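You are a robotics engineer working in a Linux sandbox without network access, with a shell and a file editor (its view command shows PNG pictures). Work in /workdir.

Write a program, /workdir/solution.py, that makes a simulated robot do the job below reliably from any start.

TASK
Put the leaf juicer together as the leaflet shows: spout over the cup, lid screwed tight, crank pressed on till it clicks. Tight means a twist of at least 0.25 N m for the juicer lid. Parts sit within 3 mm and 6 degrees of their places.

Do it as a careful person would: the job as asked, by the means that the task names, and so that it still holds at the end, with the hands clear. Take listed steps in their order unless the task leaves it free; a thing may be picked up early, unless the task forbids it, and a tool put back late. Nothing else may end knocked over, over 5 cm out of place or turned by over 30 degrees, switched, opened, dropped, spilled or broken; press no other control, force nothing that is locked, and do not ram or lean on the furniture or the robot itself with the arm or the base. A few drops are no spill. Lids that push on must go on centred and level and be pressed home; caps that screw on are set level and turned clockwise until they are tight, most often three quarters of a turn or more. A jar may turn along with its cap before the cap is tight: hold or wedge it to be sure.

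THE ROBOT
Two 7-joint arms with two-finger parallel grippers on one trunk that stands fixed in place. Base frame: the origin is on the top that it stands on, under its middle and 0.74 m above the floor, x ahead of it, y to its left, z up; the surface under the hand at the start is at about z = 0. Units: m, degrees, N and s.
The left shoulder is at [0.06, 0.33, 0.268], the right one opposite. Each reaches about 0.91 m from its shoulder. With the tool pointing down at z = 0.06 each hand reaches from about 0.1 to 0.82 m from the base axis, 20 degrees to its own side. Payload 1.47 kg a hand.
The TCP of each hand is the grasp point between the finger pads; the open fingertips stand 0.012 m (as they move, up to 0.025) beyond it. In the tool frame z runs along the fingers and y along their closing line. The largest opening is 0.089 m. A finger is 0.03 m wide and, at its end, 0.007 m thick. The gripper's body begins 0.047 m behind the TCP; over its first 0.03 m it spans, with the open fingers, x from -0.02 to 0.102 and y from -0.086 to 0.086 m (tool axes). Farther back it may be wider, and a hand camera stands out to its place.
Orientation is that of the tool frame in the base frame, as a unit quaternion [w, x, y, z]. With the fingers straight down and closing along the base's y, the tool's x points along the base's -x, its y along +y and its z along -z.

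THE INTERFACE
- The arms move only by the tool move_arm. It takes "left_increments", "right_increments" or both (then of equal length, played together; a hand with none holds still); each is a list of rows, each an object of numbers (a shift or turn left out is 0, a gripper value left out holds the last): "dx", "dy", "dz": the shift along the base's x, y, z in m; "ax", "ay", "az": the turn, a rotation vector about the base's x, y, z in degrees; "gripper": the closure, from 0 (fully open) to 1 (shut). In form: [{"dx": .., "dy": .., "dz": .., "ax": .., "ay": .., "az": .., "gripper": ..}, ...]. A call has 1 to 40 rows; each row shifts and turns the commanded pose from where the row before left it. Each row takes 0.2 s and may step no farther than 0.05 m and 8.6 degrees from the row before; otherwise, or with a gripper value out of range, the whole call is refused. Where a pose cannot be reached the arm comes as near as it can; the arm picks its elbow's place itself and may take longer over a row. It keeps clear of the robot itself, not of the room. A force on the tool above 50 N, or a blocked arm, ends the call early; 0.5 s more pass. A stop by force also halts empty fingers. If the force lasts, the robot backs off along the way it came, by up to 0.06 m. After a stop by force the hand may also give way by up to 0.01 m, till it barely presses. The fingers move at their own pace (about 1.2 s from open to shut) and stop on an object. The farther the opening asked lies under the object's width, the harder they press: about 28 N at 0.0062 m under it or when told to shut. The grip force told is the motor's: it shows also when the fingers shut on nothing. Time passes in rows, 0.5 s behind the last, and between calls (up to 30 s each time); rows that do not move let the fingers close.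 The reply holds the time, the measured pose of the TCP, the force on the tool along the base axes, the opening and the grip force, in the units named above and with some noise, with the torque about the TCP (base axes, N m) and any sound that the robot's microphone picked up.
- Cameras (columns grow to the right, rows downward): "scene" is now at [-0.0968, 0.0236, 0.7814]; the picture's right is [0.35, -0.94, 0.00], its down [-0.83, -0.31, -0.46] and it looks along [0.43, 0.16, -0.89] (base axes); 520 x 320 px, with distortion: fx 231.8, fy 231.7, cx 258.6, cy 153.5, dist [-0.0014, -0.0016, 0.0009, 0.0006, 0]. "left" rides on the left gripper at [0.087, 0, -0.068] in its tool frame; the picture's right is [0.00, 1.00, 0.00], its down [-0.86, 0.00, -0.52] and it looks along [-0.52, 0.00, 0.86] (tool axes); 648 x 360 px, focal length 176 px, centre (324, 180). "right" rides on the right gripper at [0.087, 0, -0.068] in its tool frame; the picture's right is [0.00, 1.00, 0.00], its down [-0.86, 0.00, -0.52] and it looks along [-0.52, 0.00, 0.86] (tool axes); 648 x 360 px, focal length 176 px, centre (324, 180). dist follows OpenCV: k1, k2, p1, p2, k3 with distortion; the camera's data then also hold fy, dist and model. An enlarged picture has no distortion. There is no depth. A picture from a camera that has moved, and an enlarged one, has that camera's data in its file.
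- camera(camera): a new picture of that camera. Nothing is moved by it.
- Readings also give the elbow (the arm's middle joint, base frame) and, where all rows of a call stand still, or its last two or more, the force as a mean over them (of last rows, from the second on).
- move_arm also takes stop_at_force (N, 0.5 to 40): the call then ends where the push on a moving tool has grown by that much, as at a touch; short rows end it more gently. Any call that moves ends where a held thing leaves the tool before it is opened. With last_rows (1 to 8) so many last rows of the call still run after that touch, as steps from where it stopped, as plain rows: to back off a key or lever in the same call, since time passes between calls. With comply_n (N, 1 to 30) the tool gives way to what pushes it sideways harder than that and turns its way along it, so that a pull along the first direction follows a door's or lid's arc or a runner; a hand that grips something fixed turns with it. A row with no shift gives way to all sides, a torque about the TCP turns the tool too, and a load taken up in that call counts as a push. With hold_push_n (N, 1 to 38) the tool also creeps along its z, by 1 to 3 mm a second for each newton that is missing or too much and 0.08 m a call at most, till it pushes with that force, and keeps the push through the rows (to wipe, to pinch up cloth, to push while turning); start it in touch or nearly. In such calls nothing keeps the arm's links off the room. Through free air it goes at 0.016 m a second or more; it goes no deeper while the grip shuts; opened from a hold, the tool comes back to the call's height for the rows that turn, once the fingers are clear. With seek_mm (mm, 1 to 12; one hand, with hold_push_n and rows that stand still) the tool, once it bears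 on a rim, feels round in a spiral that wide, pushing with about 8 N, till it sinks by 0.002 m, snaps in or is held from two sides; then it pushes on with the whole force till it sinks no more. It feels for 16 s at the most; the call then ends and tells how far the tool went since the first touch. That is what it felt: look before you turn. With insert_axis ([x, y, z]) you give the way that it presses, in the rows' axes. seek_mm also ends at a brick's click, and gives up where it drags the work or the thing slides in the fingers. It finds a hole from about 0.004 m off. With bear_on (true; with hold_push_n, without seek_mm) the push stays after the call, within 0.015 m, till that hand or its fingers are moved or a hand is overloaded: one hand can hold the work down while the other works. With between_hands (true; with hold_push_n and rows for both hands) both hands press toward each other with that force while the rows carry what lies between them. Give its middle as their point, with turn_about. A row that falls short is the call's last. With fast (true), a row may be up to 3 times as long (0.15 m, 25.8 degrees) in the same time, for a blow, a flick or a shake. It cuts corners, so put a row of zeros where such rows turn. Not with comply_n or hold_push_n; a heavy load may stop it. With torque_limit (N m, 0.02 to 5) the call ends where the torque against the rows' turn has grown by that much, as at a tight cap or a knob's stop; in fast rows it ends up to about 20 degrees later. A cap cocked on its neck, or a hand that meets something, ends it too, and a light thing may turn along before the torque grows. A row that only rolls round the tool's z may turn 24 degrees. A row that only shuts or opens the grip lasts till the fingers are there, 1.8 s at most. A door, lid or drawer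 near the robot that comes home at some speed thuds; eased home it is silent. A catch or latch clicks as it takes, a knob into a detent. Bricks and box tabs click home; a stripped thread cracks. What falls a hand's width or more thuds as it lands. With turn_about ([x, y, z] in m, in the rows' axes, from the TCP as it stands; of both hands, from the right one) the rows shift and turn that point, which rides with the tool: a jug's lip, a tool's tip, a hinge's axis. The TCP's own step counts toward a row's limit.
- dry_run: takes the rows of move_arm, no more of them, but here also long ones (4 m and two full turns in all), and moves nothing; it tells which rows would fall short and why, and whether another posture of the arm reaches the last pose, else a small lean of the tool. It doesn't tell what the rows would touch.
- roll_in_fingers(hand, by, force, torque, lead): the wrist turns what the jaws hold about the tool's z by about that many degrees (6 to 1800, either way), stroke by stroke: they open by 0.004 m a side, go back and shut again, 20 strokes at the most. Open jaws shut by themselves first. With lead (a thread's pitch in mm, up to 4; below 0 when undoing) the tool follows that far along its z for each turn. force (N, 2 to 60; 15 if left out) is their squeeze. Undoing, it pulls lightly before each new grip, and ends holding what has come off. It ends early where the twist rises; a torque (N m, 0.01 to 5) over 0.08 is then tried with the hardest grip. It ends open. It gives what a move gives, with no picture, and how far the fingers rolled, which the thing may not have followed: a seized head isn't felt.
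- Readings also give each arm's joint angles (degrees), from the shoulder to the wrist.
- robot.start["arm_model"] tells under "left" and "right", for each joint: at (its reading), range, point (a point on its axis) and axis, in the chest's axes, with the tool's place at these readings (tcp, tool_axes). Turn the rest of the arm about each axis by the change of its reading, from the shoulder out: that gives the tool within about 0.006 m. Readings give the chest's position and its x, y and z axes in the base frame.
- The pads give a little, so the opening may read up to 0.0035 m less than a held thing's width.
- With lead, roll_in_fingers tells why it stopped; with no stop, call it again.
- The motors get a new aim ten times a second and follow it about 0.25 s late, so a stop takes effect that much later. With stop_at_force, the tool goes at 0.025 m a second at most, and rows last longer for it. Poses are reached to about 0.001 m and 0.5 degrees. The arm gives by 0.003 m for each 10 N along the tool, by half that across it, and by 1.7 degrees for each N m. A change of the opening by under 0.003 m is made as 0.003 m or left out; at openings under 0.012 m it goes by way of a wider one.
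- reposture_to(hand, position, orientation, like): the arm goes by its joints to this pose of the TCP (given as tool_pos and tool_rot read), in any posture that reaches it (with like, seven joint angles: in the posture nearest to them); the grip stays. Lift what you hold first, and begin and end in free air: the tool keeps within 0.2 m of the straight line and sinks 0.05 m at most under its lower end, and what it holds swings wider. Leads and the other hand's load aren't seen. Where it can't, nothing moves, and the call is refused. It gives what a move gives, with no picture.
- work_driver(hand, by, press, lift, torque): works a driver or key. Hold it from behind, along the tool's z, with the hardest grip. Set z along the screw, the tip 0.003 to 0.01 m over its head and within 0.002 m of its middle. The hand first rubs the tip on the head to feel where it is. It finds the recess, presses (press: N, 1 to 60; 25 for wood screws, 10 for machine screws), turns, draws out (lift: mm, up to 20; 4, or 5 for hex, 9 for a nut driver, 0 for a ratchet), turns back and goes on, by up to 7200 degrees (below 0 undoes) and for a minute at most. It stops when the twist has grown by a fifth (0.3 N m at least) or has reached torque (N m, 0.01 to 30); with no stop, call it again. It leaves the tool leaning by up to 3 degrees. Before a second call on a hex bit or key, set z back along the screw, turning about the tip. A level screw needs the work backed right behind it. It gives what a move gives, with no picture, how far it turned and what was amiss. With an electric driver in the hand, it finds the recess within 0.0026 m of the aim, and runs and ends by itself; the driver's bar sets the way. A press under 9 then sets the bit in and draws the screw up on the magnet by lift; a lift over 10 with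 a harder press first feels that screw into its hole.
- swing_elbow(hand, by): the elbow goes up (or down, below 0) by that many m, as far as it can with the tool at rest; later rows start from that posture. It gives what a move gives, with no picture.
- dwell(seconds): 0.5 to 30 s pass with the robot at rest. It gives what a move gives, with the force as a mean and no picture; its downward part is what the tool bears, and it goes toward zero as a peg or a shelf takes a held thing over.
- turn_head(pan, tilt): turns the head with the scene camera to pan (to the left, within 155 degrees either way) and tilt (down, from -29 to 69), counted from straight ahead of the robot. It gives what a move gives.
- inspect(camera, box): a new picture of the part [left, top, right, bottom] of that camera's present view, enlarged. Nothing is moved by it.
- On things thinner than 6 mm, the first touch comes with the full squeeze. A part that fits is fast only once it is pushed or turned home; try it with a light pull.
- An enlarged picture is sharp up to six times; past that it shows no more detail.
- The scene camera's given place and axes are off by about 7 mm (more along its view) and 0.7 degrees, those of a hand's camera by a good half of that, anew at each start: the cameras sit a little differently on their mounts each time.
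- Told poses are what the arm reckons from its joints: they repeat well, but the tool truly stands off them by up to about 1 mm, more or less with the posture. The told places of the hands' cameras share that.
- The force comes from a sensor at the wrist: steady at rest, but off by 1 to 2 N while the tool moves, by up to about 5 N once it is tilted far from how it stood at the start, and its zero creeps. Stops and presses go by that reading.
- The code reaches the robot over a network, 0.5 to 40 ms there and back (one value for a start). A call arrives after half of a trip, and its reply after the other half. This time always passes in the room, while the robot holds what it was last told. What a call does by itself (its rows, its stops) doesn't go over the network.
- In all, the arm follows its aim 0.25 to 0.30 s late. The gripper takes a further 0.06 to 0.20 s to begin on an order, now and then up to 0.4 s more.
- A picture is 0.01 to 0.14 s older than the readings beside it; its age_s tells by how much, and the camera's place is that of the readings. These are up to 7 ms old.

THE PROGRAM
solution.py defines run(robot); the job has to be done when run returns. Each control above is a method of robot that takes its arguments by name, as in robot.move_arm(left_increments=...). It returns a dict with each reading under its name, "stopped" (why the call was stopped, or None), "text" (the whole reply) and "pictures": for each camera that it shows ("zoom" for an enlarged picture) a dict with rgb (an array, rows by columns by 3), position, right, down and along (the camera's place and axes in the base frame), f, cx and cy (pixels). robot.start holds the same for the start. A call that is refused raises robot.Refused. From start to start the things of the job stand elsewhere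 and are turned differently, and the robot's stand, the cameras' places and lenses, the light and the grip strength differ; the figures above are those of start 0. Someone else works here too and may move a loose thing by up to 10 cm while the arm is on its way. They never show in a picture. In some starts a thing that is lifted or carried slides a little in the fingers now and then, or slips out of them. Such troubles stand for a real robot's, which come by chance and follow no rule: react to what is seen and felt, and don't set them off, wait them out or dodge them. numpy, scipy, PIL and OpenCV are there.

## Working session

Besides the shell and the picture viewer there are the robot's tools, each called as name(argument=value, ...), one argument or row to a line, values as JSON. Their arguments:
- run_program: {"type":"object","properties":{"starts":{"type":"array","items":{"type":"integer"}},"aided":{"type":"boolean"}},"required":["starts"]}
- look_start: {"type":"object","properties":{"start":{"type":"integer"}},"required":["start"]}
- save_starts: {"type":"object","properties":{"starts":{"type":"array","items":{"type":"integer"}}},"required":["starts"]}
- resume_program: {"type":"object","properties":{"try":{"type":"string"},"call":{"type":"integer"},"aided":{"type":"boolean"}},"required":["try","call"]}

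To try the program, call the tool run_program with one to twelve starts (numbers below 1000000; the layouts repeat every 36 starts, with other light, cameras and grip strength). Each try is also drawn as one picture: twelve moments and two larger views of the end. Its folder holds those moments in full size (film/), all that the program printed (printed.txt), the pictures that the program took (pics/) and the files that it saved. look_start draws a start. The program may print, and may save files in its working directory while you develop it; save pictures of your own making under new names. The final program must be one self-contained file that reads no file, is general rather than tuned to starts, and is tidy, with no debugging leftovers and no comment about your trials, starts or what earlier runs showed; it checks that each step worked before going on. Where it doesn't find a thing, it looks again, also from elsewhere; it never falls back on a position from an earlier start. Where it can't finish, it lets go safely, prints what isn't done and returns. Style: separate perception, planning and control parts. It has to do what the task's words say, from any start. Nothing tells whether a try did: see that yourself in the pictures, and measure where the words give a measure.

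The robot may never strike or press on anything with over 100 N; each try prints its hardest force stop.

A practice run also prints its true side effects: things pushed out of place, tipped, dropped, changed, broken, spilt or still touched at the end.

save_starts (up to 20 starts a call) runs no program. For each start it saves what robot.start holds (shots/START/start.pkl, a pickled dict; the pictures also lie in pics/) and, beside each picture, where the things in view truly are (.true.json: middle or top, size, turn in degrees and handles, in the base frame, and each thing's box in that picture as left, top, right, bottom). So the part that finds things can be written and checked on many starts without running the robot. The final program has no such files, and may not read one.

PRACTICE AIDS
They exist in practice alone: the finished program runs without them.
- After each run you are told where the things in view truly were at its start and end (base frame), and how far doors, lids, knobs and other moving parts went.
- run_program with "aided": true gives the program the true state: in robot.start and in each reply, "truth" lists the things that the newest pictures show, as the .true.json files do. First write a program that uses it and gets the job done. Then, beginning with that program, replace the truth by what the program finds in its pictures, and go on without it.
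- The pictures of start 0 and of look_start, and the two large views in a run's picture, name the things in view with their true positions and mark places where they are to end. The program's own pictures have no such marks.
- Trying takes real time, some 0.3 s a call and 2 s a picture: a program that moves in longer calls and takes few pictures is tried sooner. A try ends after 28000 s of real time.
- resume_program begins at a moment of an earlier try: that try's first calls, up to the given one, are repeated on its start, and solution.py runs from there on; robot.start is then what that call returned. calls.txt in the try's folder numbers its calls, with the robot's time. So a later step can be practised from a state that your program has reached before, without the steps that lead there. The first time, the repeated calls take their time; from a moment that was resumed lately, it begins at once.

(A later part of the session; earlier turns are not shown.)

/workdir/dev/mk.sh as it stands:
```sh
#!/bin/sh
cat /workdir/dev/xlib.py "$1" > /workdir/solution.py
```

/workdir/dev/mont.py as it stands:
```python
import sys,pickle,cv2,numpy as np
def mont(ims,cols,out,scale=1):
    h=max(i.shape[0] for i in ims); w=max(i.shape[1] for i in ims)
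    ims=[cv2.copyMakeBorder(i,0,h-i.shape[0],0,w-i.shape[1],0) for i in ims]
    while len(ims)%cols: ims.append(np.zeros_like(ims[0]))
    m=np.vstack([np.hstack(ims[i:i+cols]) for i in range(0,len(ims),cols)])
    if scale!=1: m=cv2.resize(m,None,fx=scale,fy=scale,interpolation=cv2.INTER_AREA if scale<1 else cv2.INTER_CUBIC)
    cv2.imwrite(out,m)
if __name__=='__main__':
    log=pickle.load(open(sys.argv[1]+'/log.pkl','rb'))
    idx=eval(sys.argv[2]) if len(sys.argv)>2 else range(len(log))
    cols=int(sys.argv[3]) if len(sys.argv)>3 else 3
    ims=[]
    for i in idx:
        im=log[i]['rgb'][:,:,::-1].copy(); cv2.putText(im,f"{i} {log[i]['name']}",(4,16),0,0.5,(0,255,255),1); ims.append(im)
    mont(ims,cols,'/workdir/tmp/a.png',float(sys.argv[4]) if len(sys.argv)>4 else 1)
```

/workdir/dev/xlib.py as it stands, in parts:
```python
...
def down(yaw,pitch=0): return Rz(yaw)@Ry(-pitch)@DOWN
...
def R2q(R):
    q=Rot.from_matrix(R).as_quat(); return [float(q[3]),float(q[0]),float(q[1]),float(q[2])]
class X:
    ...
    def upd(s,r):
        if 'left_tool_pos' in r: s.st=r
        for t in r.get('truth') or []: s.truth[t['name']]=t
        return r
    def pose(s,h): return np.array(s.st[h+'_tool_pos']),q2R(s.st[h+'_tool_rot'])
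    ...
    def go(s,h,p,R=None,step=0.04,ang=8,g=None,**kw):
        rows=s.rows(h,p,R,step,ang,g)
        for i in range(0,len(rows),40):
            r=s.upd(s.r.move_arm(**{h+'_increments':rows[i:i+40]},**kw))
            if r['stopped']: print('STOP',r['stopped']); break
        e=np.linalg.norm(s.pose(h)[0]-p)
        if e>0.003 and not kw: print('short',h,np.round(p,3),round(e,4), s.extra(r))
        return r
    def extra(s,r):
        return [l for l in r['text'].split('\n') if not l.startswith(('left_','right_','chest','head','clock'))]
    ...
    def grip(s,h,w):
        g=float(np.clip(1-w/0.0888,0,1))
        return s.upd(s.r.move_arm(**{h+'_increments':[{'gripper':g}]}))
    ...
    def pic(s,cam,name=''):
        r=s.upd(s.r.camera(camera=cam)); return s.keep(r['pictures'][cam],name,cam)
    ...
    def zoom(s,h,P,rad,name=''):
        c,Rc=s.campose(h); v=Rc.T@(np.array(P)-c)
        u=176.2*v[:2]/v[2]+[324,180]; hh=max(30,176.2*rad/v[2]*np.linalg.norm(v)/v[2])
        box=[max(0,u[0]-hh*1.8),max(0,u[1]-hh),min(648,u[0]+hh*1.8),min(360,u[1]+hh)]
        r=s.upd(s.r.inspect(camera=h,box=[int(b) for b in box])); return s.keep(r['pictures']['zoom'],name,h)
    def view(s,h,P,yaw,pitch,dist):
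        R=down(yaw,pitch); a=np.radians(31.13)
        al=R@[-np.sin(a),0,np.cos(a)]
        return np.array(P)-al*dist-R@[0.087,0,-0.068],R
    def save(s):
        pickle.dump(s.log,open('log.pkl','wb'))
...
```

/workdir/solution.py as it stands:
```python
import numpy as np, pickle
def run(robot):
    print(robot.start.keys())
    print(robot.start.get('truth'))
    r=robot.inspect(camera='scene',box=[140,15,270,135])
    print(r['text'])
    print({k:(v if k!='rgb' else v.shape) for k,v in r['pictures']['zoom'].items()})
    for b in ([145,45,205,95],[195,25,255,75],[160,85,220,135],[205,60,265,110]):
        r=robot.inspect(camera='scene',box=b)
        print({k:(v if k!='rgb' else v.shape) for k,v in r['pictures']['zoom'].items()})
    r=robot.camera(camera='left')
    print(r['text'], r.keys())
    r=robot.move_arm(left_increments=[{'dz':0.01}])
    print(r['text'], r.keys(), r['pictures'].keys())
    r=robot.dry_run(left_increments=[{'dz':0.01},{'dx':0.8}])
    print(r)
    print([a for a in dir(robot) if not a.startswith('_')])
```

```bash
cd /workdir; cat > dev/e1.py <<'E'
def run(robot):
    x=X(robot)
    T=x.truth
    def C(n): return np.array(T[n]['centre'])
    def shots(h,n,P,yaws,rad=0.05):
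        for yaw in yaws:
            # top view: camera straight over
            R=down(yaw,0)
            p=np.array([P[0],P[1],0.14])-R@[0.087,0,0]
            x.go(h,p,R); x.zoom(h,P,rad,n+' top')
            R=down(yaw,0)
            p=np.array([P[0],P[1],0.13])+R@[0.06,0,0]
            x.go(h,p,R); x.zoom(h,P,rad,n+' obl')
    x.go('left',[0.35,0.2,0.3],down(0))
    shots('left','bowl',C('spouted bowl'),[0])
    shots('left','basket',C('strainer basket'),[-60])
    x.go('left',[0.3,0.3,0.3],down(0))
    x.go('right',[0.35,-0.5,0.3],down(0))
    shots('right','crank',C('juicer crank'),[0])
    shots('right','lid',C('juicer lid'),[30])
    shots('right','sieve',C('foam sieve'),[0])
    x.go('right',[0.3,-0.3,0.2],down(40))
    shots('right','auger',C('juicer auger'),[50],0.06)
    shots('right','base',np.array([0.23,-0.19,0.04]),[90],0.09)
    x.save()
E
dev/mk.sh dev/e1.py
```

```text
(no output)
```

run_program(
  starts=[27],
  aided=true,
)

```text
start 27: the program ran to its end; ended at 29 s after 32 calls; force stops 0; side effects: none; picture: runs/005_start27/film.png
truly, at the start (base frame, m): juice cup middle [0.119, -0.211, 0.026], turned -173.0 degrees; foam sieve middle [0.259, -0.511, 0.012], turned 41.0 degrees; spouted bowl middle [0.307, 0.165, 0.035], turned 109.0 degrees; strainer basket middle [0.142, 0.182, 0.031], turned -19.0 degrees; seal ring middle [0.117, -0.028, 0.005], turned -15.0 degrees; juicer auger middle [0.365, -0.186, 0.053], turned 19.0 degrees; juicer lid middle [0.281, -0.382, 0.022], turned 159.0 degrees; juicer crank middle [0.387, -0.562, 0.011], turned -179.0 degrees; juicer leaflet middle [0.631, -0.216, 0.133], turned -79.0 degrees
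truly, at the end (base frame, m): juice cup middle [0.119, -0.211, 0.026], turned -173.0 degrees; foam sieve middle [0.259, -0.511, 0.012], turned 41.0 degrees; spouted bowl middle [0.307, 0.165, 0.035], turned 109.0 degrees; strainer basket middle [0.142, 0.182, 0.031], turned -19.0 degrees; seal ring middle [0.117, -0.028, 0.005], turned -15.0 degrees; juicer auger middle [0.365, -0.186, 0.053], turned 19.0 degrees; juicer lid middle [0.281, -0.382, 0.022], turned 159.0 degrees; juicer crank middle [0.387, -0.562, 0.011], turned -179.0 degrees; juicer leaflet middle [0.631, -0.216, 0.133], turned -79.0 degrees
short left [0.112 0.234 0.13 ] 0.0633 ["left hand out of reach, approached as far as the arm can: row 3 (row 3: the arm would meet the robot's body; short by 0.026 m and 0.0 degrees)", "left joints allow a turn about the tool's z of: [50.0, -220.0]"]
short left [0.3 0.3 0.3] 0.2403 ["left hand out of reach, approached as far as the arm can: row 1 (row 1: the arm would meet the robot's body; short by 0.015 m and 3.0 degrees)", "left joints allow a turn about the tool's z of: [60.0, -330.0]"]
```

```bash
cd /workdir; ls runs/005_start27; python3 dev/mont.py runs/005_start27 "[0,1,2,4,5,6,7,8,10,11,12,13]" 3 0.9
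```

```text
calls.txt
film
film.png
log.pkl
pics
printed.txt
solution.py
```

View /workdir/tmp/a.png

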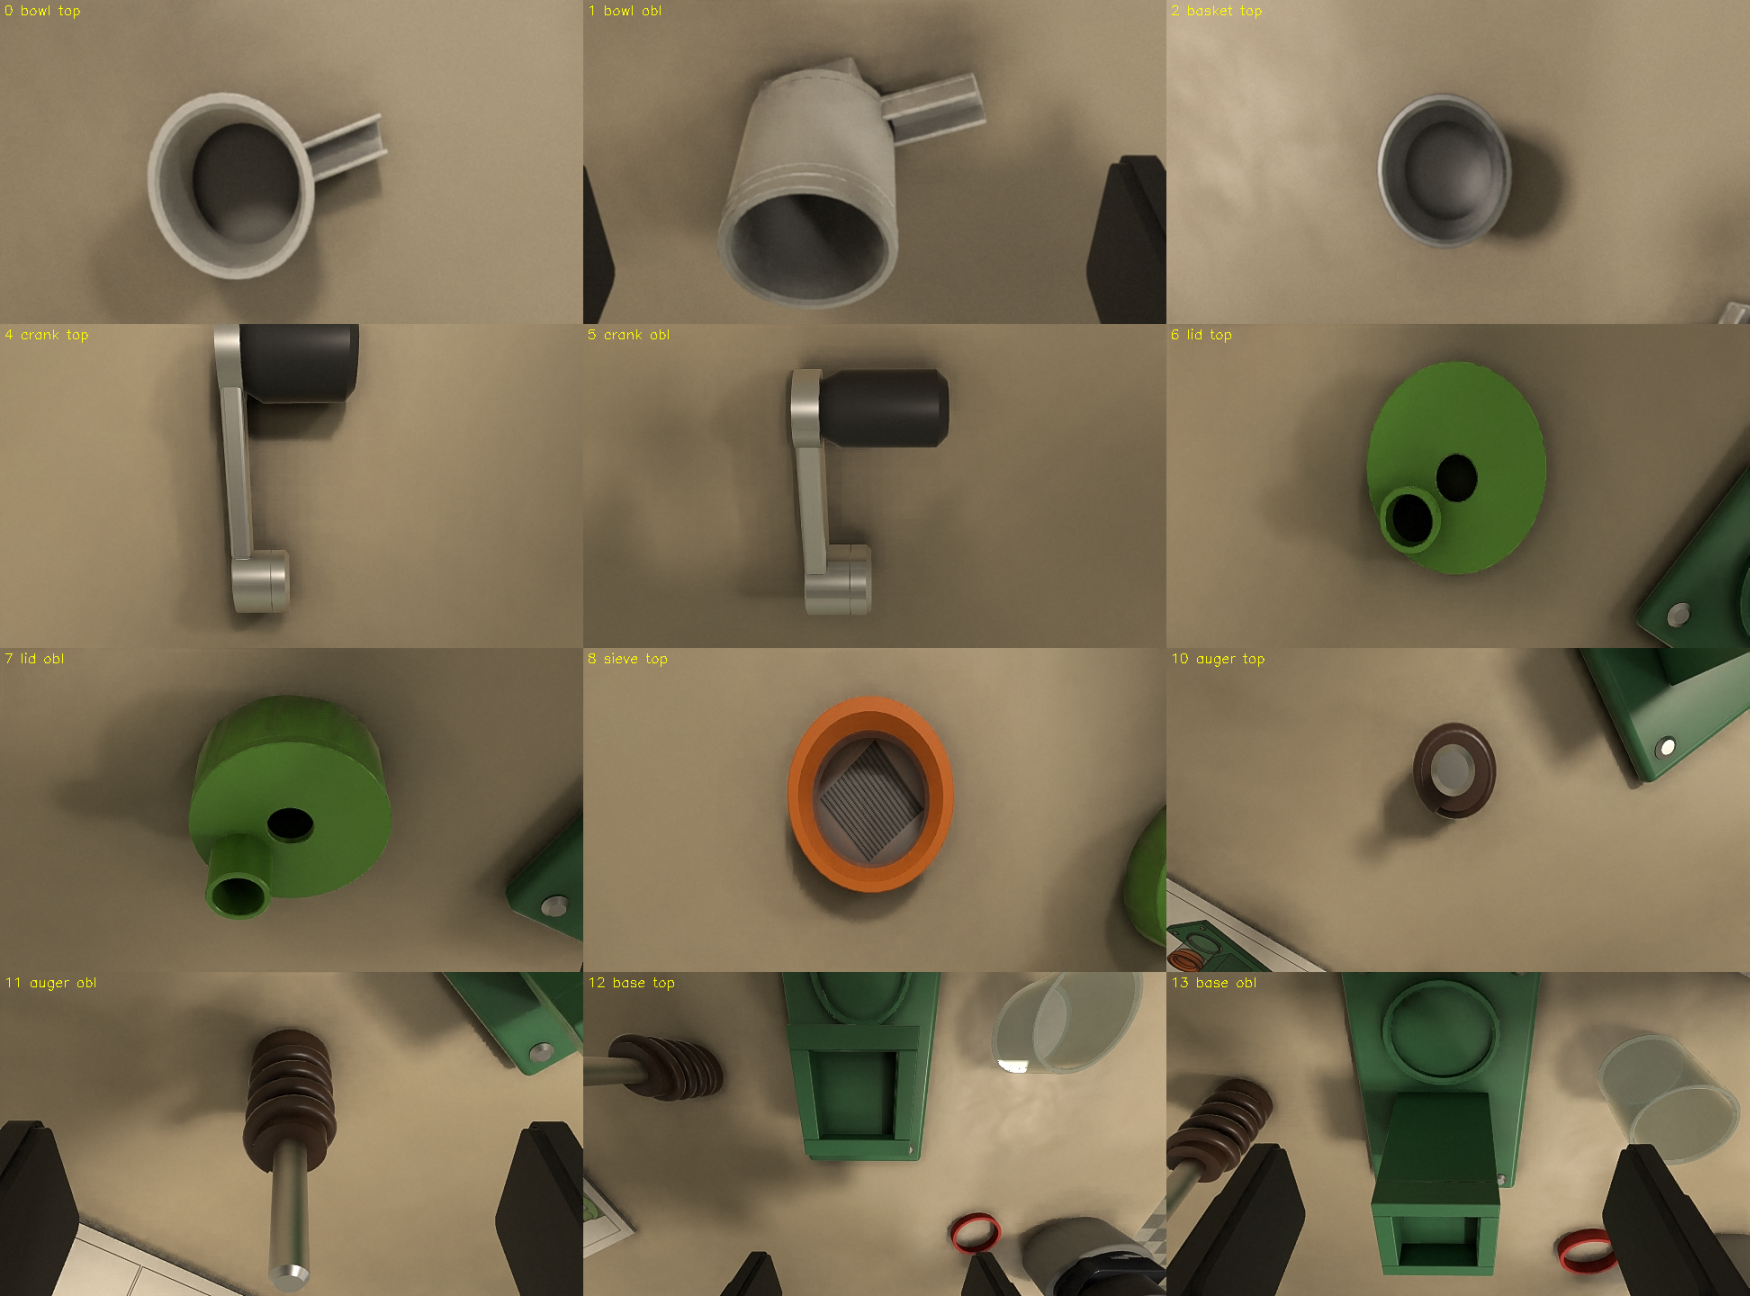

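```bash
cd /workdir; cat > dev/e2.py <<'E'
def run(robot):
    x=X(robot)
    T=dict(x.truth)
    def C(n): return np.array(T[n]['centre'])
    S=np.array([0.36,-0.03,0.3])
    def show(h,v,n,P,yaw,zc,tilt=True):
        sg=1 if h=='right' else -1
        x.go(h,[P[0],P[1],0.25],down(yaw),g=0)
        x.go(h,P,down(yaw))
        x.grip(h,0); x.show(h,n)
        x.go(h,[P[0],P[1],0.27],down(yaw))
        R=down(sg*90)
        x.go(h,S,R)
        Q=S+[0,0,zc-P[2]]
        x.zoom(h,Q,0.04,n+' own')
        p,Rv=x.view(v,Q,-sg*90,59,0.2)
        x.go(v,p,Rv); x.zoom(v,Q,0.04 if 'auger' not in n else 0.06,n+' side')
        R=down(sg*90,60)
        Q2=S+R@[0,0,P[2]-zc]
        x.go(h,Q-(Q2-S),R); x.zoom(v,Q,0.04,n+' under')
        x.go(h,S,down(sg*90))
        x.go(h,[P[0],P[1],0.27],down(yaw))
        x.go(h,P+[0,0,0.02],down(yaw))
        x.go(h,P+[0,0,0.0005],down(yaw),step=0.005)
        x.grip(h,0.0888)
        x.go(h,[P[0],P[1],0.27],down(yaw))
    x.go('left',[0.36,0.2,0.33],down(-90))
    p,Rv=x.view('left',S,-90,59,0.2); x.go('left',p,Rv)
    c=C('juicer lid'); show('right','left','lid',np.array([c[0],c[1],0.03]),0,0.02)
    c=C('foam sieve'); show('right','left','sieve',np.array([c[0],c[1],0.028]),0,0.012)
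    c=C('juicer auger'); show('right','left','auger',np.array([c[0],c[1],0.1]),40,0.05)
    x.go('left',[0.36,0.2,0.33],down(-90))
    x.go('right',[0.36,-0.26,0.33],down(90))
    p,Rv=x.view('right',S,90,59,0.2); x.go('right',p,Rv)
    c=C('spouted bowl')-0.016*np.array([np.cos(np.radians(109)),np.sin(np.radians(109)),0]); show('left','right','bowl',np.array([c[0],c[1],0.06]),-71,0.035)
    c=C('strainer basket'); show('left','right','basket',np.array([c[0],c[1],0.06]),-130,0.03)
    x.save()
E
dev/mk.sh dev/e2.py
```

```text
(no output)
```

run_program(
  starts=[27],
  aided=true,
)

```text
start 27: the program ran to its end; ended at 124 s after 85 calls; force stops 0; side effects: none; picture: runs/006_start27/film.png
truly, at the start (base frame, m): juice cup middle [0.119, -0.211, 0.026], turned -173.0 degrees; foam sieve middle [0.259, -0.511, 0.012], turned 41.0 degrees; spouted bowl middle [0.307, 0.165, 0.035], turned 109.0 degrees; strainer basket middle [0.142, 0.182, 0.031], turned -19.0 degrees; seal ring middle [0.117, -0.028, 0.005], turned -15.0 degrees; juicer auger middle [0.365, -0.186, 0.053], turned 19.0 degrees; juicer lid middle [0.281, -0.382, 0.022], turned 159.0 degrees; juicer crank middle [0.387, -0.562, 0.011], turned -179.0 degrees; juicer leaflet middle [0.631, -0.216, 0.133], turned -79.0 degrees
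truly, at the end (base frame, m): juice cup middle [0.119, -0.211, 0.026], turned -173.0 degrees; foam sieve middle [0.259, -0.511, 0.012], turned 46.0 degrees; spouted bowl middle [0.235, 0.083, 0.021], turned 163.0 degrees; strainer basket middle [0.142, 0.182, 0.031], turned -19.0 degrees; seal ring middle [0.117, -0.028, 0.005], turned -15.0 degrees; juicer auger middle [0.365, -0.185, 0.053], turned 19.0 degrees; juicer lid middle [0.281, -0.381, 0.022], turned 160.0 degrees; juicer crank middle [0.387, -0.562, 0.011], turned -179.0 degrees; juicer leaflet middle [0.631, -0.216, 0.133], turned -79.0 degrees
2, -0.1871, 0.0998] F [-0.2, 0.2, 0.0] M [-0.02, -0.02, 0.0] w 0.012 g 27.5 q [-28.0, -21.2, 55.3, 153.0, 25.9, 42.5, 145.9] None ["right joints allow a turn about the tool's z of: [50.0, -340.0]"]
short left [0.36  0.067 0.289] 0.0712 ['left hand out of reach, approached as far as the arm can: row 1 (row 1: joint 2, 7 at its end (1 is at the shoulder); short by 0.017 m and 6.0 degrees)', "left joints allow a turn about the tool's z of: [0.0, -360.0]"]
bowl left [0.313, 0.1505, 0.0604] F [0.0, 0.2, 0.3] M [0.01, 0.01, 0.01] w 0.0508 g 27.2 q [117.4, -95.2, -81.5, 153.1, -84.5, 98.2, -160.4] None ["left joints allow a turn about the tool's z of: [10.0, -340.0]"]
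STOP stopped in row 5 (left hand): the held thing left the tool; the commanded pose is now the measured one
short left [0.312 0.15  0.27 ] 0.0616 ["left joints allow a turn about the tool's z of: [20.0, -360.0]", 'stopped in row 5 (left hand): the held thing left the tool; the commanded pose is now the measured one']
short left [ 0.36  -0.008  0.288] 0.0077 ['left hand out of reach, approached as far as the arm can: row 7 (row 7: joint 2, 7 at its end (1 is at the shoulder); short by 0.005 m and 8.0 degrees)', "left joints allow a turn about the tool's z of: [0.0, -350.0]"]
short left [0.142 0.182 0.06 ] 0.1213 ['left hand out of reach, approached as far as the arm can: row 2 (row 2: joint 2, 7 at its end (1 is at the shoulder); short by 0.008 m and 0.0 degrees)', "left joints allow a turn about the tool's z of: [0.0, -40.0]"]
basket left [0.141, 0.1813, 0.1812] F [0.1, -0.1, 0.3] M [0.01, 0.01, 0.01] w 0.0 g 22.1 q [148.9, -115.4, -41.1, 162.5, -48.7, 128.2, -175.4] None ["left joints allow a turn about the tool's z of: [0.0, -40.0]"]
short left [ 0.36  -0.004  0.285] 0.0088 ['left hand out of reach, approached as far as the arm can: row 7 (row 7: joint 2, 7 at its end (1 is at the shoulder); short by 0.004 m and 6.0 degrees)', "left joints allow a turn about the tool's z of: [0.0, -350.0]"]
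short left [0.142 0.182 0.08 ] 0.1008 ['left hand out of reach, approached as far as the arm can: row 3 (row 3: joint 2, 7 at its end (1 is at the shoulder); short by 0.025 m and 0.0 degrees)', "left joints allow a turn about the tool's z of: [0.0, -40.0]"]
short left [0.142 0.182 0.06 ] 0.1174 ['left hand out of reach, approached as far as the arm can: row 2 (row 2: joint 2, 7 at its end (1 is at the shoulder); short by 0.006 m and 0.0 degrees)', "left joints allow a turn about the tool's z of: [0.0, -40.0]"]
```

```bash
cd /workdir; head -5 runs/006_start27/printed.txt; python3 dev/mont.py runs/006_start27 "range(12)" 3 0.9
```

```text
short left [0.36  0.067 0.339] 0.0582 ['left hand out of reach, approached as far as the arm can: row 5 (row 5: joint 2, 7 at its end (1 is at the shoulder); short by 0.008 m and 4.0 degrees)', "left joints allow a turn about the tool's z of: [0.0, -360.0]"]
lid right [0.281, -0.3817, 0.0308] F [0.1, 0.0, 0.1] M [0.0, -0.01, 0.01] w 0.0596 g 27.2 q [-38.0, -23.7, 36.0, 176.3, 31.6, 26.8, 146.8] None ["right joints allow a turn about the tool's z of: [0.0, -360.0]"]
short left [0.36  0.067 0.329] 0.0567 ['left hand out of reach, approached as far as the arm can: row 1 (row 1: joint 2, 7 at its end (1 is at the shoulder); short by 0.013 m and 6.0 degrees)', "left joints allow a turn about the tool's z of: [0.0, -360.0]"]
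sieve right [0.2598, -0.5113, 0.028] F [0.0, 0.1, 0.1] M [-0.02, -0.01, 0.0] w 0.0536 g 27.3 q [-51.5, -10.8, 11.0, 169.3, 4.9, 21.5, 134.8] None ["right joints allow a turn about the tool's z of: [60.0, -360.0]"]
short left [0.36  0.067 0.323] 0.0562 ['left hand out of reach, approached as far as the arm can: row 1 (row 1: joint 2, 7 at its end (1 is at the shoulder); short by 0.013 m and 6.0 degrees)', "left joints allow a turn about the tool's z of: [0.0, -360.0]"]
```

View /workdir/tmp/a.png

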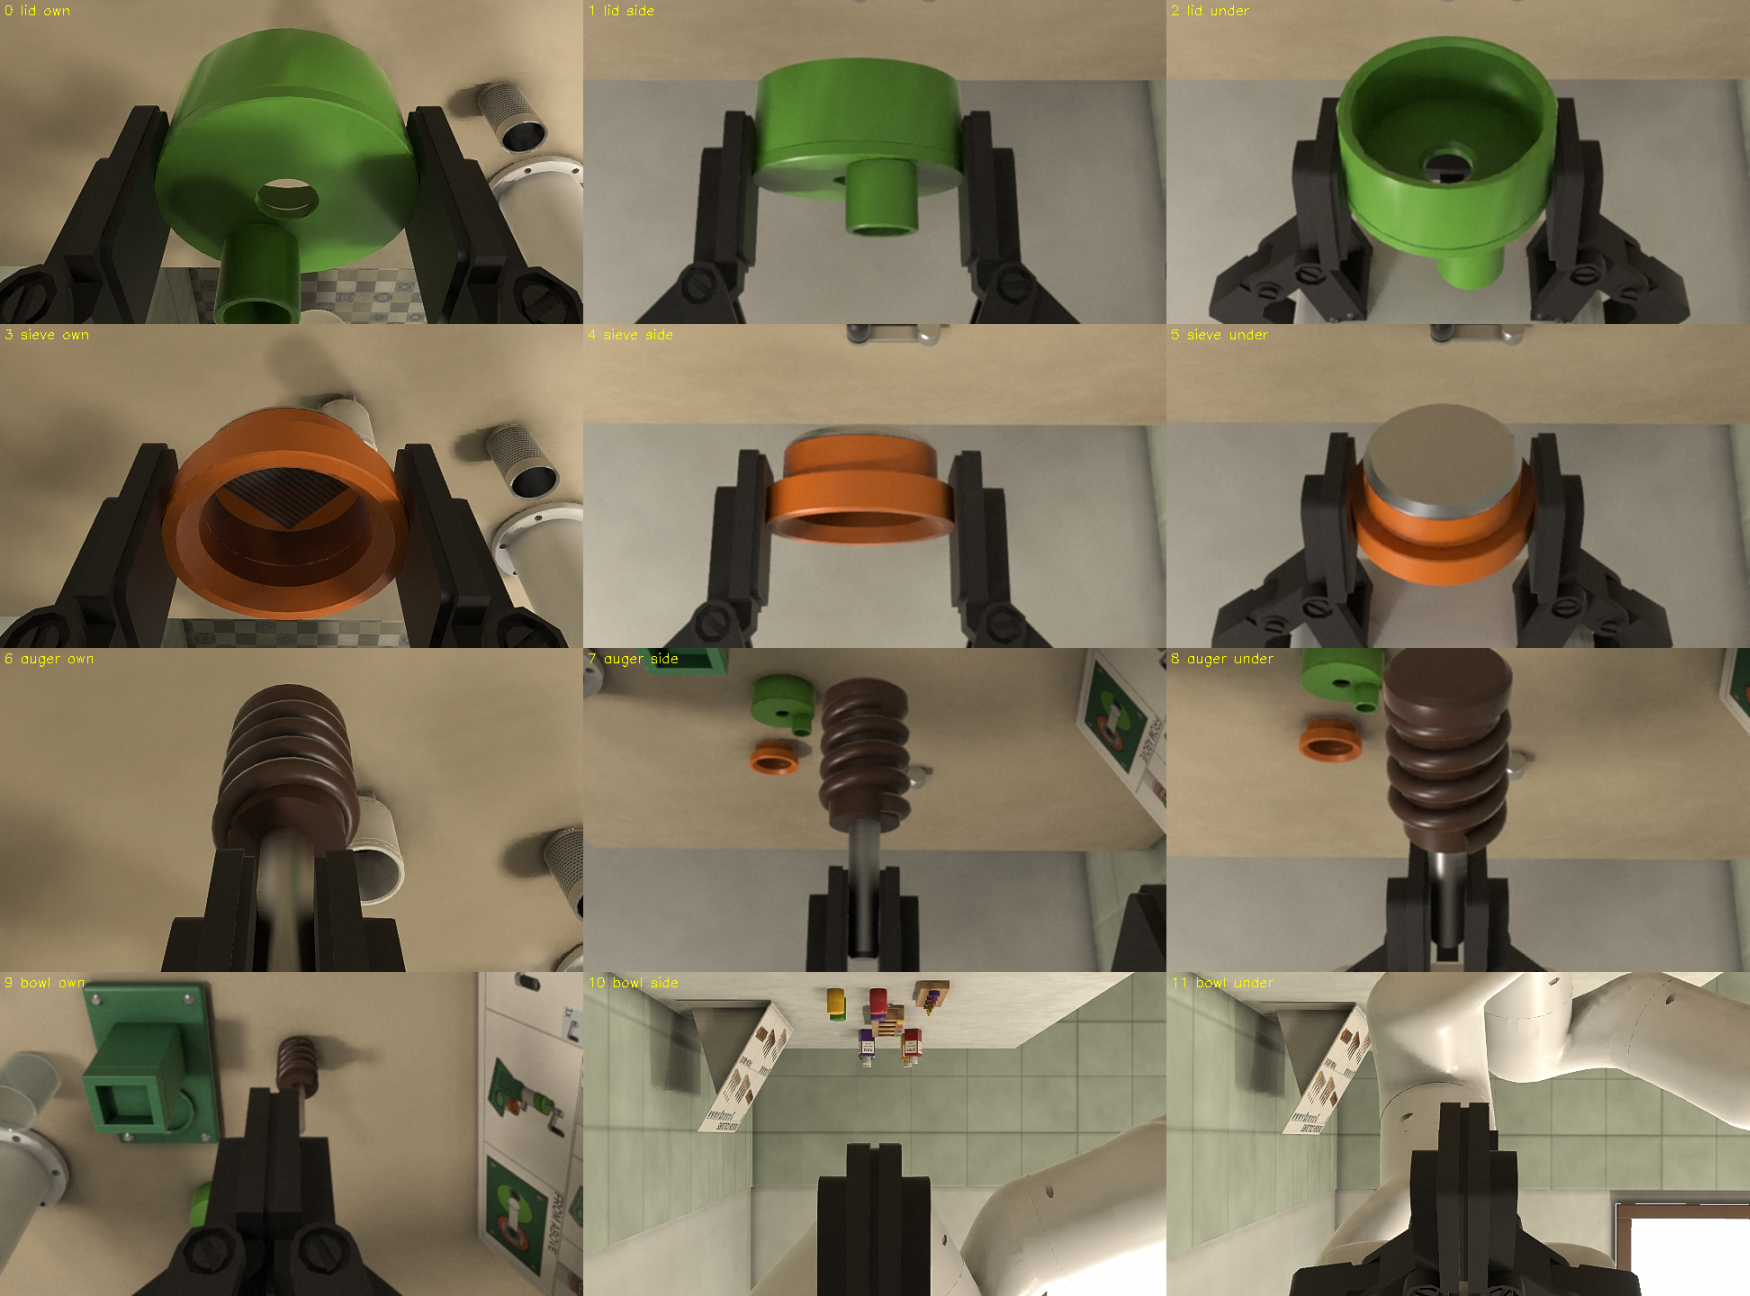

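```bash
cd /workdir; cat > tmp/k.py <<'E'
import pickle,numpy as np
from scipy.spatial.transform import Rotation as Rot
np.set_printoptions(precision=4,suppress=True,linewidth=150)
def zero(m):
    P=np.array(m['point']);A=np.array(m['axis']);t=np.array(m['tcp']);T=np.array(m['tool_axes']).T
    A/=np.linalg.norm(A,axis=1)[:,None]
    for i in range(7):
        R=Rot.from_rotvec(-np.radians(m['at'][i])*A[i]).as_matrix()
        P[i+1:]=(P[i+1:]-P[i])@R.T+P[i]; A[i+1:]=A[i+1:]@R.T; t=R@(t-P[i])+P[i]; T=R@T
    return P,A,t,T
for s in (0,7):
  d=pickle.load(open(f'shots/{s}/start.pkl','rb'))
  for h in ('left','right'):
    P,A,t,T=zero(d['arm_model'][h]); print(h);print(np.c_[P,A]);print(t,T.T.ravel())
E
python3 tmp/k.py; python3 - <<'E'
import cv2,numpy as np,glob
f=sorted(glob.glob('/workdir/runs/006_start27/film/*.png'))
print(f, cv2.imread(f[0]).shape)
E
```

```text
left
[[ 0.06    0.33    0.      0.      0.     -1.    ]
 [ 0.06    0.33    0.     -0.      1.      0.    ]
 [ 0.06    0.33    0.293  -0.0001 -0.     -1.    ]
 [ 0.1125  0.33    0.2931  0.      1.      0.    ]
 [ 0.0352  0.33    0.6356 -0.0001  0.0001 -1.    ]
 [ 0.0352  0.33    0.6356 -0.      1.      0.    ]
 [-0.0409  0.33    0.7326 -0.0002  0.0001 -1.    ]]
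[-0.0409  0.33    0.8824] [-1.     -0.0001  0.0002  0.0001 -1.     -0.0001  0.0002 -0.0001  1.    ]
right
[[ 0.06   -0.33    0.      0.      0.      1.    ]
 [ 0.06   -0.33    0.     -0.      1.      0.    ]
 [ 0.06   -0.33    0.293  -0.0001  0.      1.    ]
 [ 0.1125 -0.33    0.293  -0.0001  1.      0.    ]
 [ 0.0349 -0.33    0.6355 -0.0001 -0.      1.    ]
 [ 0.0349 -0.33    0.6355  0.      1.     -0.    ]
 [-0.0411 -0.33    0.7325  0.      0.      1.    ]]
[-0.0411 -0.33    0.8823] [-1.     -0.0001  0.      0.0001 -1.      0.      0.      0.      1.    ]
left
[[ 0.06    0.33    0.      0.      0.     -1.    ]
 [ 0.06    0.33    0.      0.      1.      0.    ]
 [ 0.06    0.33    0.2931 -0.      0.     -1.    ]
 [ 0.1125  0.33    0.293   0.      1.     -0.    ]
 [ 0.0351  0.3301  0.6355 -0.0001 -0.     -1.    ]
 [ 0.0351  0.3301  0.6355  0.      1.     -0.    ]
 [-0.0409  0.3301  0.7325 -0.0001 -0.0001 -1.    ]]
[-0.0409  0.3301  0.8823] [-1.     -0.      0.0001  0.     -1.      0.0001  0.0001  0.0001  1.    ]
right
[[ 0.06   -0.33    0.      0.      0.      1.    ]
 [ 0.06   -0.33    0.     -0.0001  1.      0.    ]
 [ 0.06   -0.33    0.293   0.      0.0001  1.    ]
 [ 0.1125 -0.33    0.2931  0.      1.     -0.0001]
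 [ 0.0351 -0.3299  0.6356  0.      0.0001  1.    ]
 [ 0.0351 -0.3299  0.6356  0.      1.     -0.0001]
 [-0.041  -0.33    0.7325 -0.      0.0001  1.    ]]
[-0.041  -0.33    0.8823] [-1.      0.     -0.     -0.     -1.      0.0001 -0.      0.0001  1.    ]
['/workdir/runs/006_start27/film/00_0s.png', '/workdir/runs/006_start27/film/01_12s.png', '/workdir/runs/006_start27/film/02_23s.png', '/workdir/runs/006_start27/film/03_34s.png', '/workdir/runs/006_start27/film/04_44s.png', '/workdir/runs/006_start27/film/05_57s.png', '/workdir/runs/006_start27/film/06_64s.png', '/workdir/runs/006_start27/film/07_75s.png', '/workdir/runs/006_start27/film/08_87s.png', '/workdir/runs/006_start27/film/09_99s.png', '/workdir/runs/006_start27/film/10_112s.png', '/workdir/runs/006_start27/film/11_124s.png'] (400, 640, 3)
```

```bash
cd /workdir; cat > dev/kin0.py <<'E'
def skew(a):
    return np.array([[0,-a[2],a[1]],[a[2],0,-a[0]],[-a[1],a[0],0]])
class Chain:
    def __init__(s,m,chest):
        P=np.array(m['point'])+chest;A=np.array(m['axis']);t=np.array(m['tcp'])+chest;T=np.array(m['tool_axes']).T
        A/=np.linalg.norm(A,axis=1)[:,None]
        for i in range(7):
            R=Rot.from_rotvec(-np.radians(m['at'][i])*A[i]).as_matrix()
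            P[i+1:]=(P[i+1:]-P[i])@R.T+P[i]; A[i+1:]=A[i+1:]@R.T; t=R@(t-P[i])+P[i]; T=R@T
        s.P,s.A,s.t,s.T=P,A,t,Rot.from_matrix(T).as_matrix()
        s.K=np.array([skew(a) for a in A]); s.K2=s.K@s.K
        s.lo,s.hi=np.radians(m['range']).T
    def frames(s,q):
        N=len(q); R=np.empty((N,8,3,3)); t=np.zeros((N,8,3)); R[:,0]=np.eye(3)
        for i in range(7):
            r=np.eye(3)+np.sin(q[:,i])[:,None,None]*s.K[i]+(1-np.cos(q[:,i]))[:,None,None]*s.K2[i]
            R[:,i+1]=R[:,i]@r; t[:,i+1]=t[:,i]+(R[:,i]-R[:,i+1])@s.P[i]
        return R,t
    def fk(s,q,jac=False):
        R,t=s.frames(q); p=R[:,7]@s.t+t[:,7]; T=R[:,7]@s.T
        if not jac: return p,T
        a=np.einsum('nijk,ik->nij',R[:,:7],s.A); o=np.einsum('nijk,ik->nij',R[:,:7],s.P)+t[:,:7]
        return p,T,np.concatenate([np.cross(a,p[:,None]-o),a],2).transpose(0,2,1)
    def ik(s,p,T,q,it=40,j3=None):
        q=np.array(q,float)
        for _ in range(it):
            pp,TT,J=s.fk(q,True)
            e=np.c_[p-pp,Rot.from_matrix(T@TT.transpose(0,2,1)).as_rotvec()]
            if j3 is not None: J[:,:,2]=0
            d=(J.transpose(0,2,1)@np.linalg.solve(J@J.transpose(0,2,1)+1e-4*np.eye(6),e[...,None]))[...,0]
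            d*=np.minimum(1,0.4/(abs(d).max(1,keepdims=True)+1e-9)); q=q+d
        q=(q+np.pi)%(2*np.pi)-np.pi
        return q,np.linalg.norm(e,axis=1)
    def nat(s,p,T,j3=0):
        sg=s.A[0,2]; az=np.arctan2(p[1]-s.P[0,1],p[0]-s.P[0,0])
        yaw=np.arctan2(T[1,0],T[0,0])
        q=np.array([[sg*az-np.radians(j3),0,np.radians(j3),2,0,1,((sg*(az-yaw))+np.pi)%(2*np.pi)-np.pi]])
        q,e=s.ik(np.array([p]),np.array([T]),q,j3=j3); return np.degrees(q[0]),e[0]
def chains(x):
    return {h:Chain(x.r.start['arm_model'][h],np.array(x.r.start['chest position'])) for h in('left','right')}
def post(x,h,p,R,j3=0):
    q,e=x.ch[h].nat(np.array(p),R,j3)
    t0=x.st['clock']; q0=np.array(x.st[h+'_joint angles'])
    try:
        r=x.upd(x.r.reposture_to(hand=h,position=[float(v) for v in p],orientation=R2q(R),like=[float(v) for v in q]))
        print('post',h,np.round(p,3),'want',np.round(q),'got',np.round(x.st[h+'_joint angles']),'dq',np.round(abs(q-q0).max()),'t',round(x.st['clock']-t0,1),'err',np.round(x.pose(h)[0]-p,4),r['stopped'] or '',[l for l in x.extra(r) if 'allow' not in l])
    except x.r.Refused as ex: print('post refused',h,np.round(p,3),np.round(q),ex)
E
cat > dev/mk.sh <<'E'
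#!/bin/sh
cat /workdir/dev/xlib.py /workdir/dev/kin0.py "$1" > /workdir/solution.py
E
cat > dev/e3.py <<'E'
def run(robot):
    x=X(robot); x.ch=chains(x)
    post(x,'right',[0.3,-0.6,0.4],down(120))
    post(x,'left',[0.4,0.3,0.35],down(180))
    Q=[]
    def leg(h,p,R,n=4):
        p0,R0=x.pose(h); rv=Rot.from_matrix(R@R0.T).as_rotvec()
        for k in range(1,n+1):
            x.go(h,p0+(np.array(p)-p0)*k/n,Rot.from_rotvec(rv*k/n).as_matrix()@R0)
            Q.append((x.pose(h),x.st[h+'_joint angles']))
        print(np.round(p,2),x.st[h+'_joint angles'])
    Q.append((x.pose('left'),x.st['left_joint angles']))
    leg('left',[0.35,0.0,0.3],down(180))
    leg('left',[0.35,0.0,0.15],down(180))
    leg('left',[0.35,0.0,0.15],down(90))
    leg('left',[0.35,0.0,0.15],down(180))
    leg('left',[0.35,0.0,0.15],down(270))
    leg('left',[0.35,0.0,0.3],down(180))
    leg('left',[0.4,0.3,0.35],down(180))
    leg('left',[0.3,0.5,0.15],down(180))
    leg('left',[0.4,0.3,0.35],down(180))
    pickle.dump(Q,open('Q.pkl','wb'))
    post(x,'left',[0.4,0.3,0.35],down(180))
    p,R=x.view('left',[0,0,0.3],-150,50,0.45)
    post(x,'left',p,R); x.pic('left','mast')
    x.zoom('left',[0,0,0.3],0.4,'mast')
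    p,R=x.view('left',[0,0,0.1],-170,30,0.4)
    post(x,'left',p,R); x.pic('left','mast')
    post(x,'left',[0.4,0.3,0.35],down(180),40)
    post(x,'left',[0.4,0.3,0.35],down(180),-40)
    post(x,'left',[0.4,0.3,0.35],down(30),0)
    post(x,'left',[0.4,0.3,0.35],down(-30),0)
    post(x,'left',[0.06,0.7,0.35],down(-90),0)
    post(x,'left',[0.35,0.05,0.35],down(-90),0)
    p,R=x.view('left',[0.1,-0.4,0.35],-110,59,0.6)
    post(x,'left',p,R); x.pic('left','arm')
    post(x,'right',[0.4,-0.33,0.35],down(180)); x.pic('left','arm')
    x.save()
E
dev/mk.sh dev/e3.py
```

```text
(no output)
```

run_program(
  starts=[27],
  aided=true,
)

```text
start 27: the program ran to its end; ended at 77 s after 54 calls; force stops 0; side effects: none; picture: runs/007_start27/film.png
truly, at the start (base frame, m): juice cup middle [0.119, -0.211, 0.026], turned -173.0 degrees; foam sieve middle [0.259, -0.511, 0.012], turned 41.0 degrees; spouted bowl middle [0.307, 0.165, 0.035], turned 109.0 degrees; strainer basket middle [0.142, 0.182, 0.031], turned -19.0 degrees; seal ring middle [0.117, -0.028, 0.005], turned -15.0 degrees; juicer auger middle [0.365, -0.186, 0.053], turned 19.0 degrees; juicer lid middle [0.281, -0.382, 0.022], turned 159.0 degrees; juicer crank middle [0.387, -0.562, 0.011], turned -179.0 degrees; juicer leaflet middle [0.631, -0.216, 0.133], turned -79.0 degrees
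truly, at the end (base frame, m): juice cup middle [0.119, -0.211, 0.026], turned -173.0 degrees; foam sieve middle [0.259, -0.511, 0.012], turned 41.0 degrees; spouted bowl middle [0.307, 0.165, 0.035], turned 109.0 degrees; strainer basket middle [0.142, 0.182, 0.031], turned -19.0 degrees; seal ring middle [0.117, -0.028, 0.005], turned -15.0 degrees; juicer auger middle [0.365, -0.186, 0.053], turned 19.0 degrees; juicer lid middle [0.281, -0.382, 0.022], turned 159.0 degrees; juicer crank middle [0.387, -0.562, 0.011], turned -179.0 degrees; juicer leaflet middle [0.631, -0.216, 0.133], turned -79.0 degrees
0.0002 -0.0007 -0.0003]  []
post left [0.4  0.3  0.35] want [  5. -26.   0. 122.  -0.  84.   5.] got [  4. -26.   1. 122.   0.  84.   5.] dq 133.0 t 3.3 err [0.0002 0.0001 0.0002]  []
[0.35 0.   0.3 ] [15.5, -9.2, 30.7, 113.6, 4.9, 74.2, 44.5]
[0.35 0.   0.15] [16.2, 0.5, 32.6, 129.9, -0.5, 50.1, 49.0]
[0.35 0.   0.15] [16.5, -0.2, 32.2, 130.8, 0.1, 49.2, -41.6]
[0.35 0.   0.15] [17.0, 0.0, 31.8, 130.6, -0.1, 49.4, 48.8]
[0.35 0.   0.15] [17.5, 0.4, 31.2, 130.2, -0.2, 49.8, 139.1]
[0.35 0.   0.3 ] [21.3, -8.6, 25.5, 113.4, 3.8, 74.4, 45.4]
[0.4  0.3  0.35] [8.5, -26.3, -2.7, 122.0, -1.2, 84.3, 6.1]
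[0.3  0.5  0.15] [-7.3, -33.3, -28.2, 157.4, -18.9, 54.0, -19.9]
[0.4  0.3  0.35] [7.3, -26.4, -1.8, 122.2, -0.6, 84.2, 5.7]
post left [0.4  0.3  0.35] want [  5. -26.   0. 122.  -0.  84.   5.] got [  5. -26.   0. 122.   0.  84.   5.] dq 2.0 t 1.6 err [ 0.     -0.0002 -0.0005]  []
post left [0.292 0.168 0.392] want [  7. -12.   0. 110.  32. 121.  44.] got [  5. -12.   2. 110.  32. 121.  43.] dq 39.0 t 1.5 err [-0.0002 -0.0006  0.0003]  []
post left [0.237 0.042 0.278] want [ 42. -14.   0. 124.  23.  89.  47.] got [ 41. -14.   1. 124.  23.  90.  47.] dq 37.0 t 1.4 err [-0.0002 -0.      0.0001]  []
post left [0.4  0.3  0.35] want [-53. -39.  40. 121.  24.  91. -20.] got [-50. -37.  38. 121.  22.  90. -18.] dq 94.0 t 2.6 err [ 0.0001 -0.0002  0.0003]  []
post left [0.4  0.3  0.35] want [ 63. -39. -40. 121. -24.  91.  30.] got [ 64. -39. -40. 121. -24.  91.  30.] dq 113.0 t 2.9 err [ 0.0002 -0.0004 -0.0003]  []
post left [0.4  0.3  0.35] want [   5.  -26.    0.  122.   -0.   84. -145.] got [   5.  -26.    0.  122.   -0.   84. -145.] dq 175.0 t 4.2 err [ 0.0002 -0.0004  0.0002]  []
post left [0.4  0.3  0.35] want [  5. -26.   0. 122.  -0.  84. 155.] got [  2. -26.   2. 122.   1.  84. 154.] dq 300.0 t 6.5 err [ 0.0002 -0.0002 -0.0002]  []
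post left [0.06 0.7  0.35] want [-90. -21.   0. 118.   0.  83.   0.] got [-87. -21.  -2. 118.  -1.  83.   1.] dq 154.0 t 3.7 err [-0.0006  0.0001  0.0004]  []
post left [0.35 0.05 0.35] want [ 44. -15.   0. 112.   0.  82. 134.] got [ 41. -14.   3. 112.   1.  83. 133.] dq 133.0 t 3.4 err [-0.0001 -0.0006 -0.0004]  []
post left [0.27  0.067 0.388] want [ 13. -37.   0. 140.  58.  89.  75.] got [ 13. -37.   0. 140.  58.  89.  75.] dq 58.0 t 1.8 err [ 0.0002  0.0004 -0.0001]  []
post right [ 0.4  -0.33  0.35] want [  0. -27.   0. 122.  -0.  84.   0.] got [ -0. -27.   0. 122.  -0.  84.   0.] dq 47.0 t 1.9 err [-0.0001  0.0003 -0.0001]  []
```

```bash
cd /workdir; python3 dev/mont.py runs/007_start27 "[0,2,3,4]" 2 1.3; cat > tmp/k2.py <<'E'
exec(open('/workdir/dev/xlib.py').read()); exec(open('/workdir/dev/kin0.py').read())
np.set_printoptions(precision=1,suppress=True,linewidth=150)
d=pickle.load(open('shots/27/start.pkl','rb'))
c=Chain(d['arm_model']['left'],np.array(d['chest position']))
Q=pickle.load(open('runs/007_start27/Q.pkl','rb'))
for i in range(0,len(Q)-1,4):
    q=np.radians([Q[i][1]])
    for j in range(i,i+4):
      (p0,R0),_=Q[j];(p1,R1),q1=Q[j+1]
      for k in np.linspace(0.1,1,10):
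        q,e=c.ik(np.array([p0+(p1-p0)*k]),np.array([Rot.from_rotvec(Rot.from_matrix(R1@R0.T).as_rotvec()*k).as_matrix()@R0]),q,3)
    print(np.degrees(q[0]),q1,1000*(c.fk(np.radians([q1]))[0][0]-p1))
E
python3 tmp/k2.py
```

```text
[ 15.6  -9.2  30.6 113.6   4.9  74.1  44.4] [15.5, -9.2, 30.7, 113.6, 4.9, 74.2, 44.5] [0.1 0.3 0.1]
[ 16.    0.6  32.8 129.9  -0.6  50.2  49. ] [16.2, 0.5, 32.6, 129.9, -0.5, 50.1, 49.0] [-0.2 -0.3  0.2]
[ 15.9  -0.2  32.9 130.9   0.1  49.2 -41.5] [16.5, -0.2, 32.2, 130.8, 0.1, 49.2, -41.6] [ 0.6 -0.   0.3]
[ 16.5   0.   32.3 130.6  -0.1  49.3  48.9] [17.0, 0.0, 31.8, 130.6, -0.1, 49.4, 48.8] [-0.3  0.3 -0.1]
[ 17.    0.3  31.7 130.3  -0.2  49.7 139.1] [17.5, 0.4, 31.2, 130.2, -0.2, 49.8, 139.1] [-0.4 -0.1 -0.3]
[ 21.2  -8.6  25.5 113.4   3.8  74.4  45.3] [21.3, -8.6, 25.5, 113.4, 3.8, 74.4, 45.4] [-0.3 -0.2  0. ]
[  9.  -26.3  -3.1 122.   -1.3  84.4   6.3] [8.5, -26.3, -2.7, 122.0, -1.2, 84.3, 6.1] [0.4 0.3 0.1]
[ -6.8 -33.5 -28.6 157.4 -19.2  54.  -19.5] [-7.3, -33.3, -28.2, 157.4, -18.9, 54.0, -19.9] [-0.2  0.4  0.2]
[  7.9 -26.4  -2.3 122.2  -0.8  84.2   5.8] [7.3, -26.4, -1.8, 122.2, -0.6, 84.2, 5.7] [ 0.   0.  -0.2]
```

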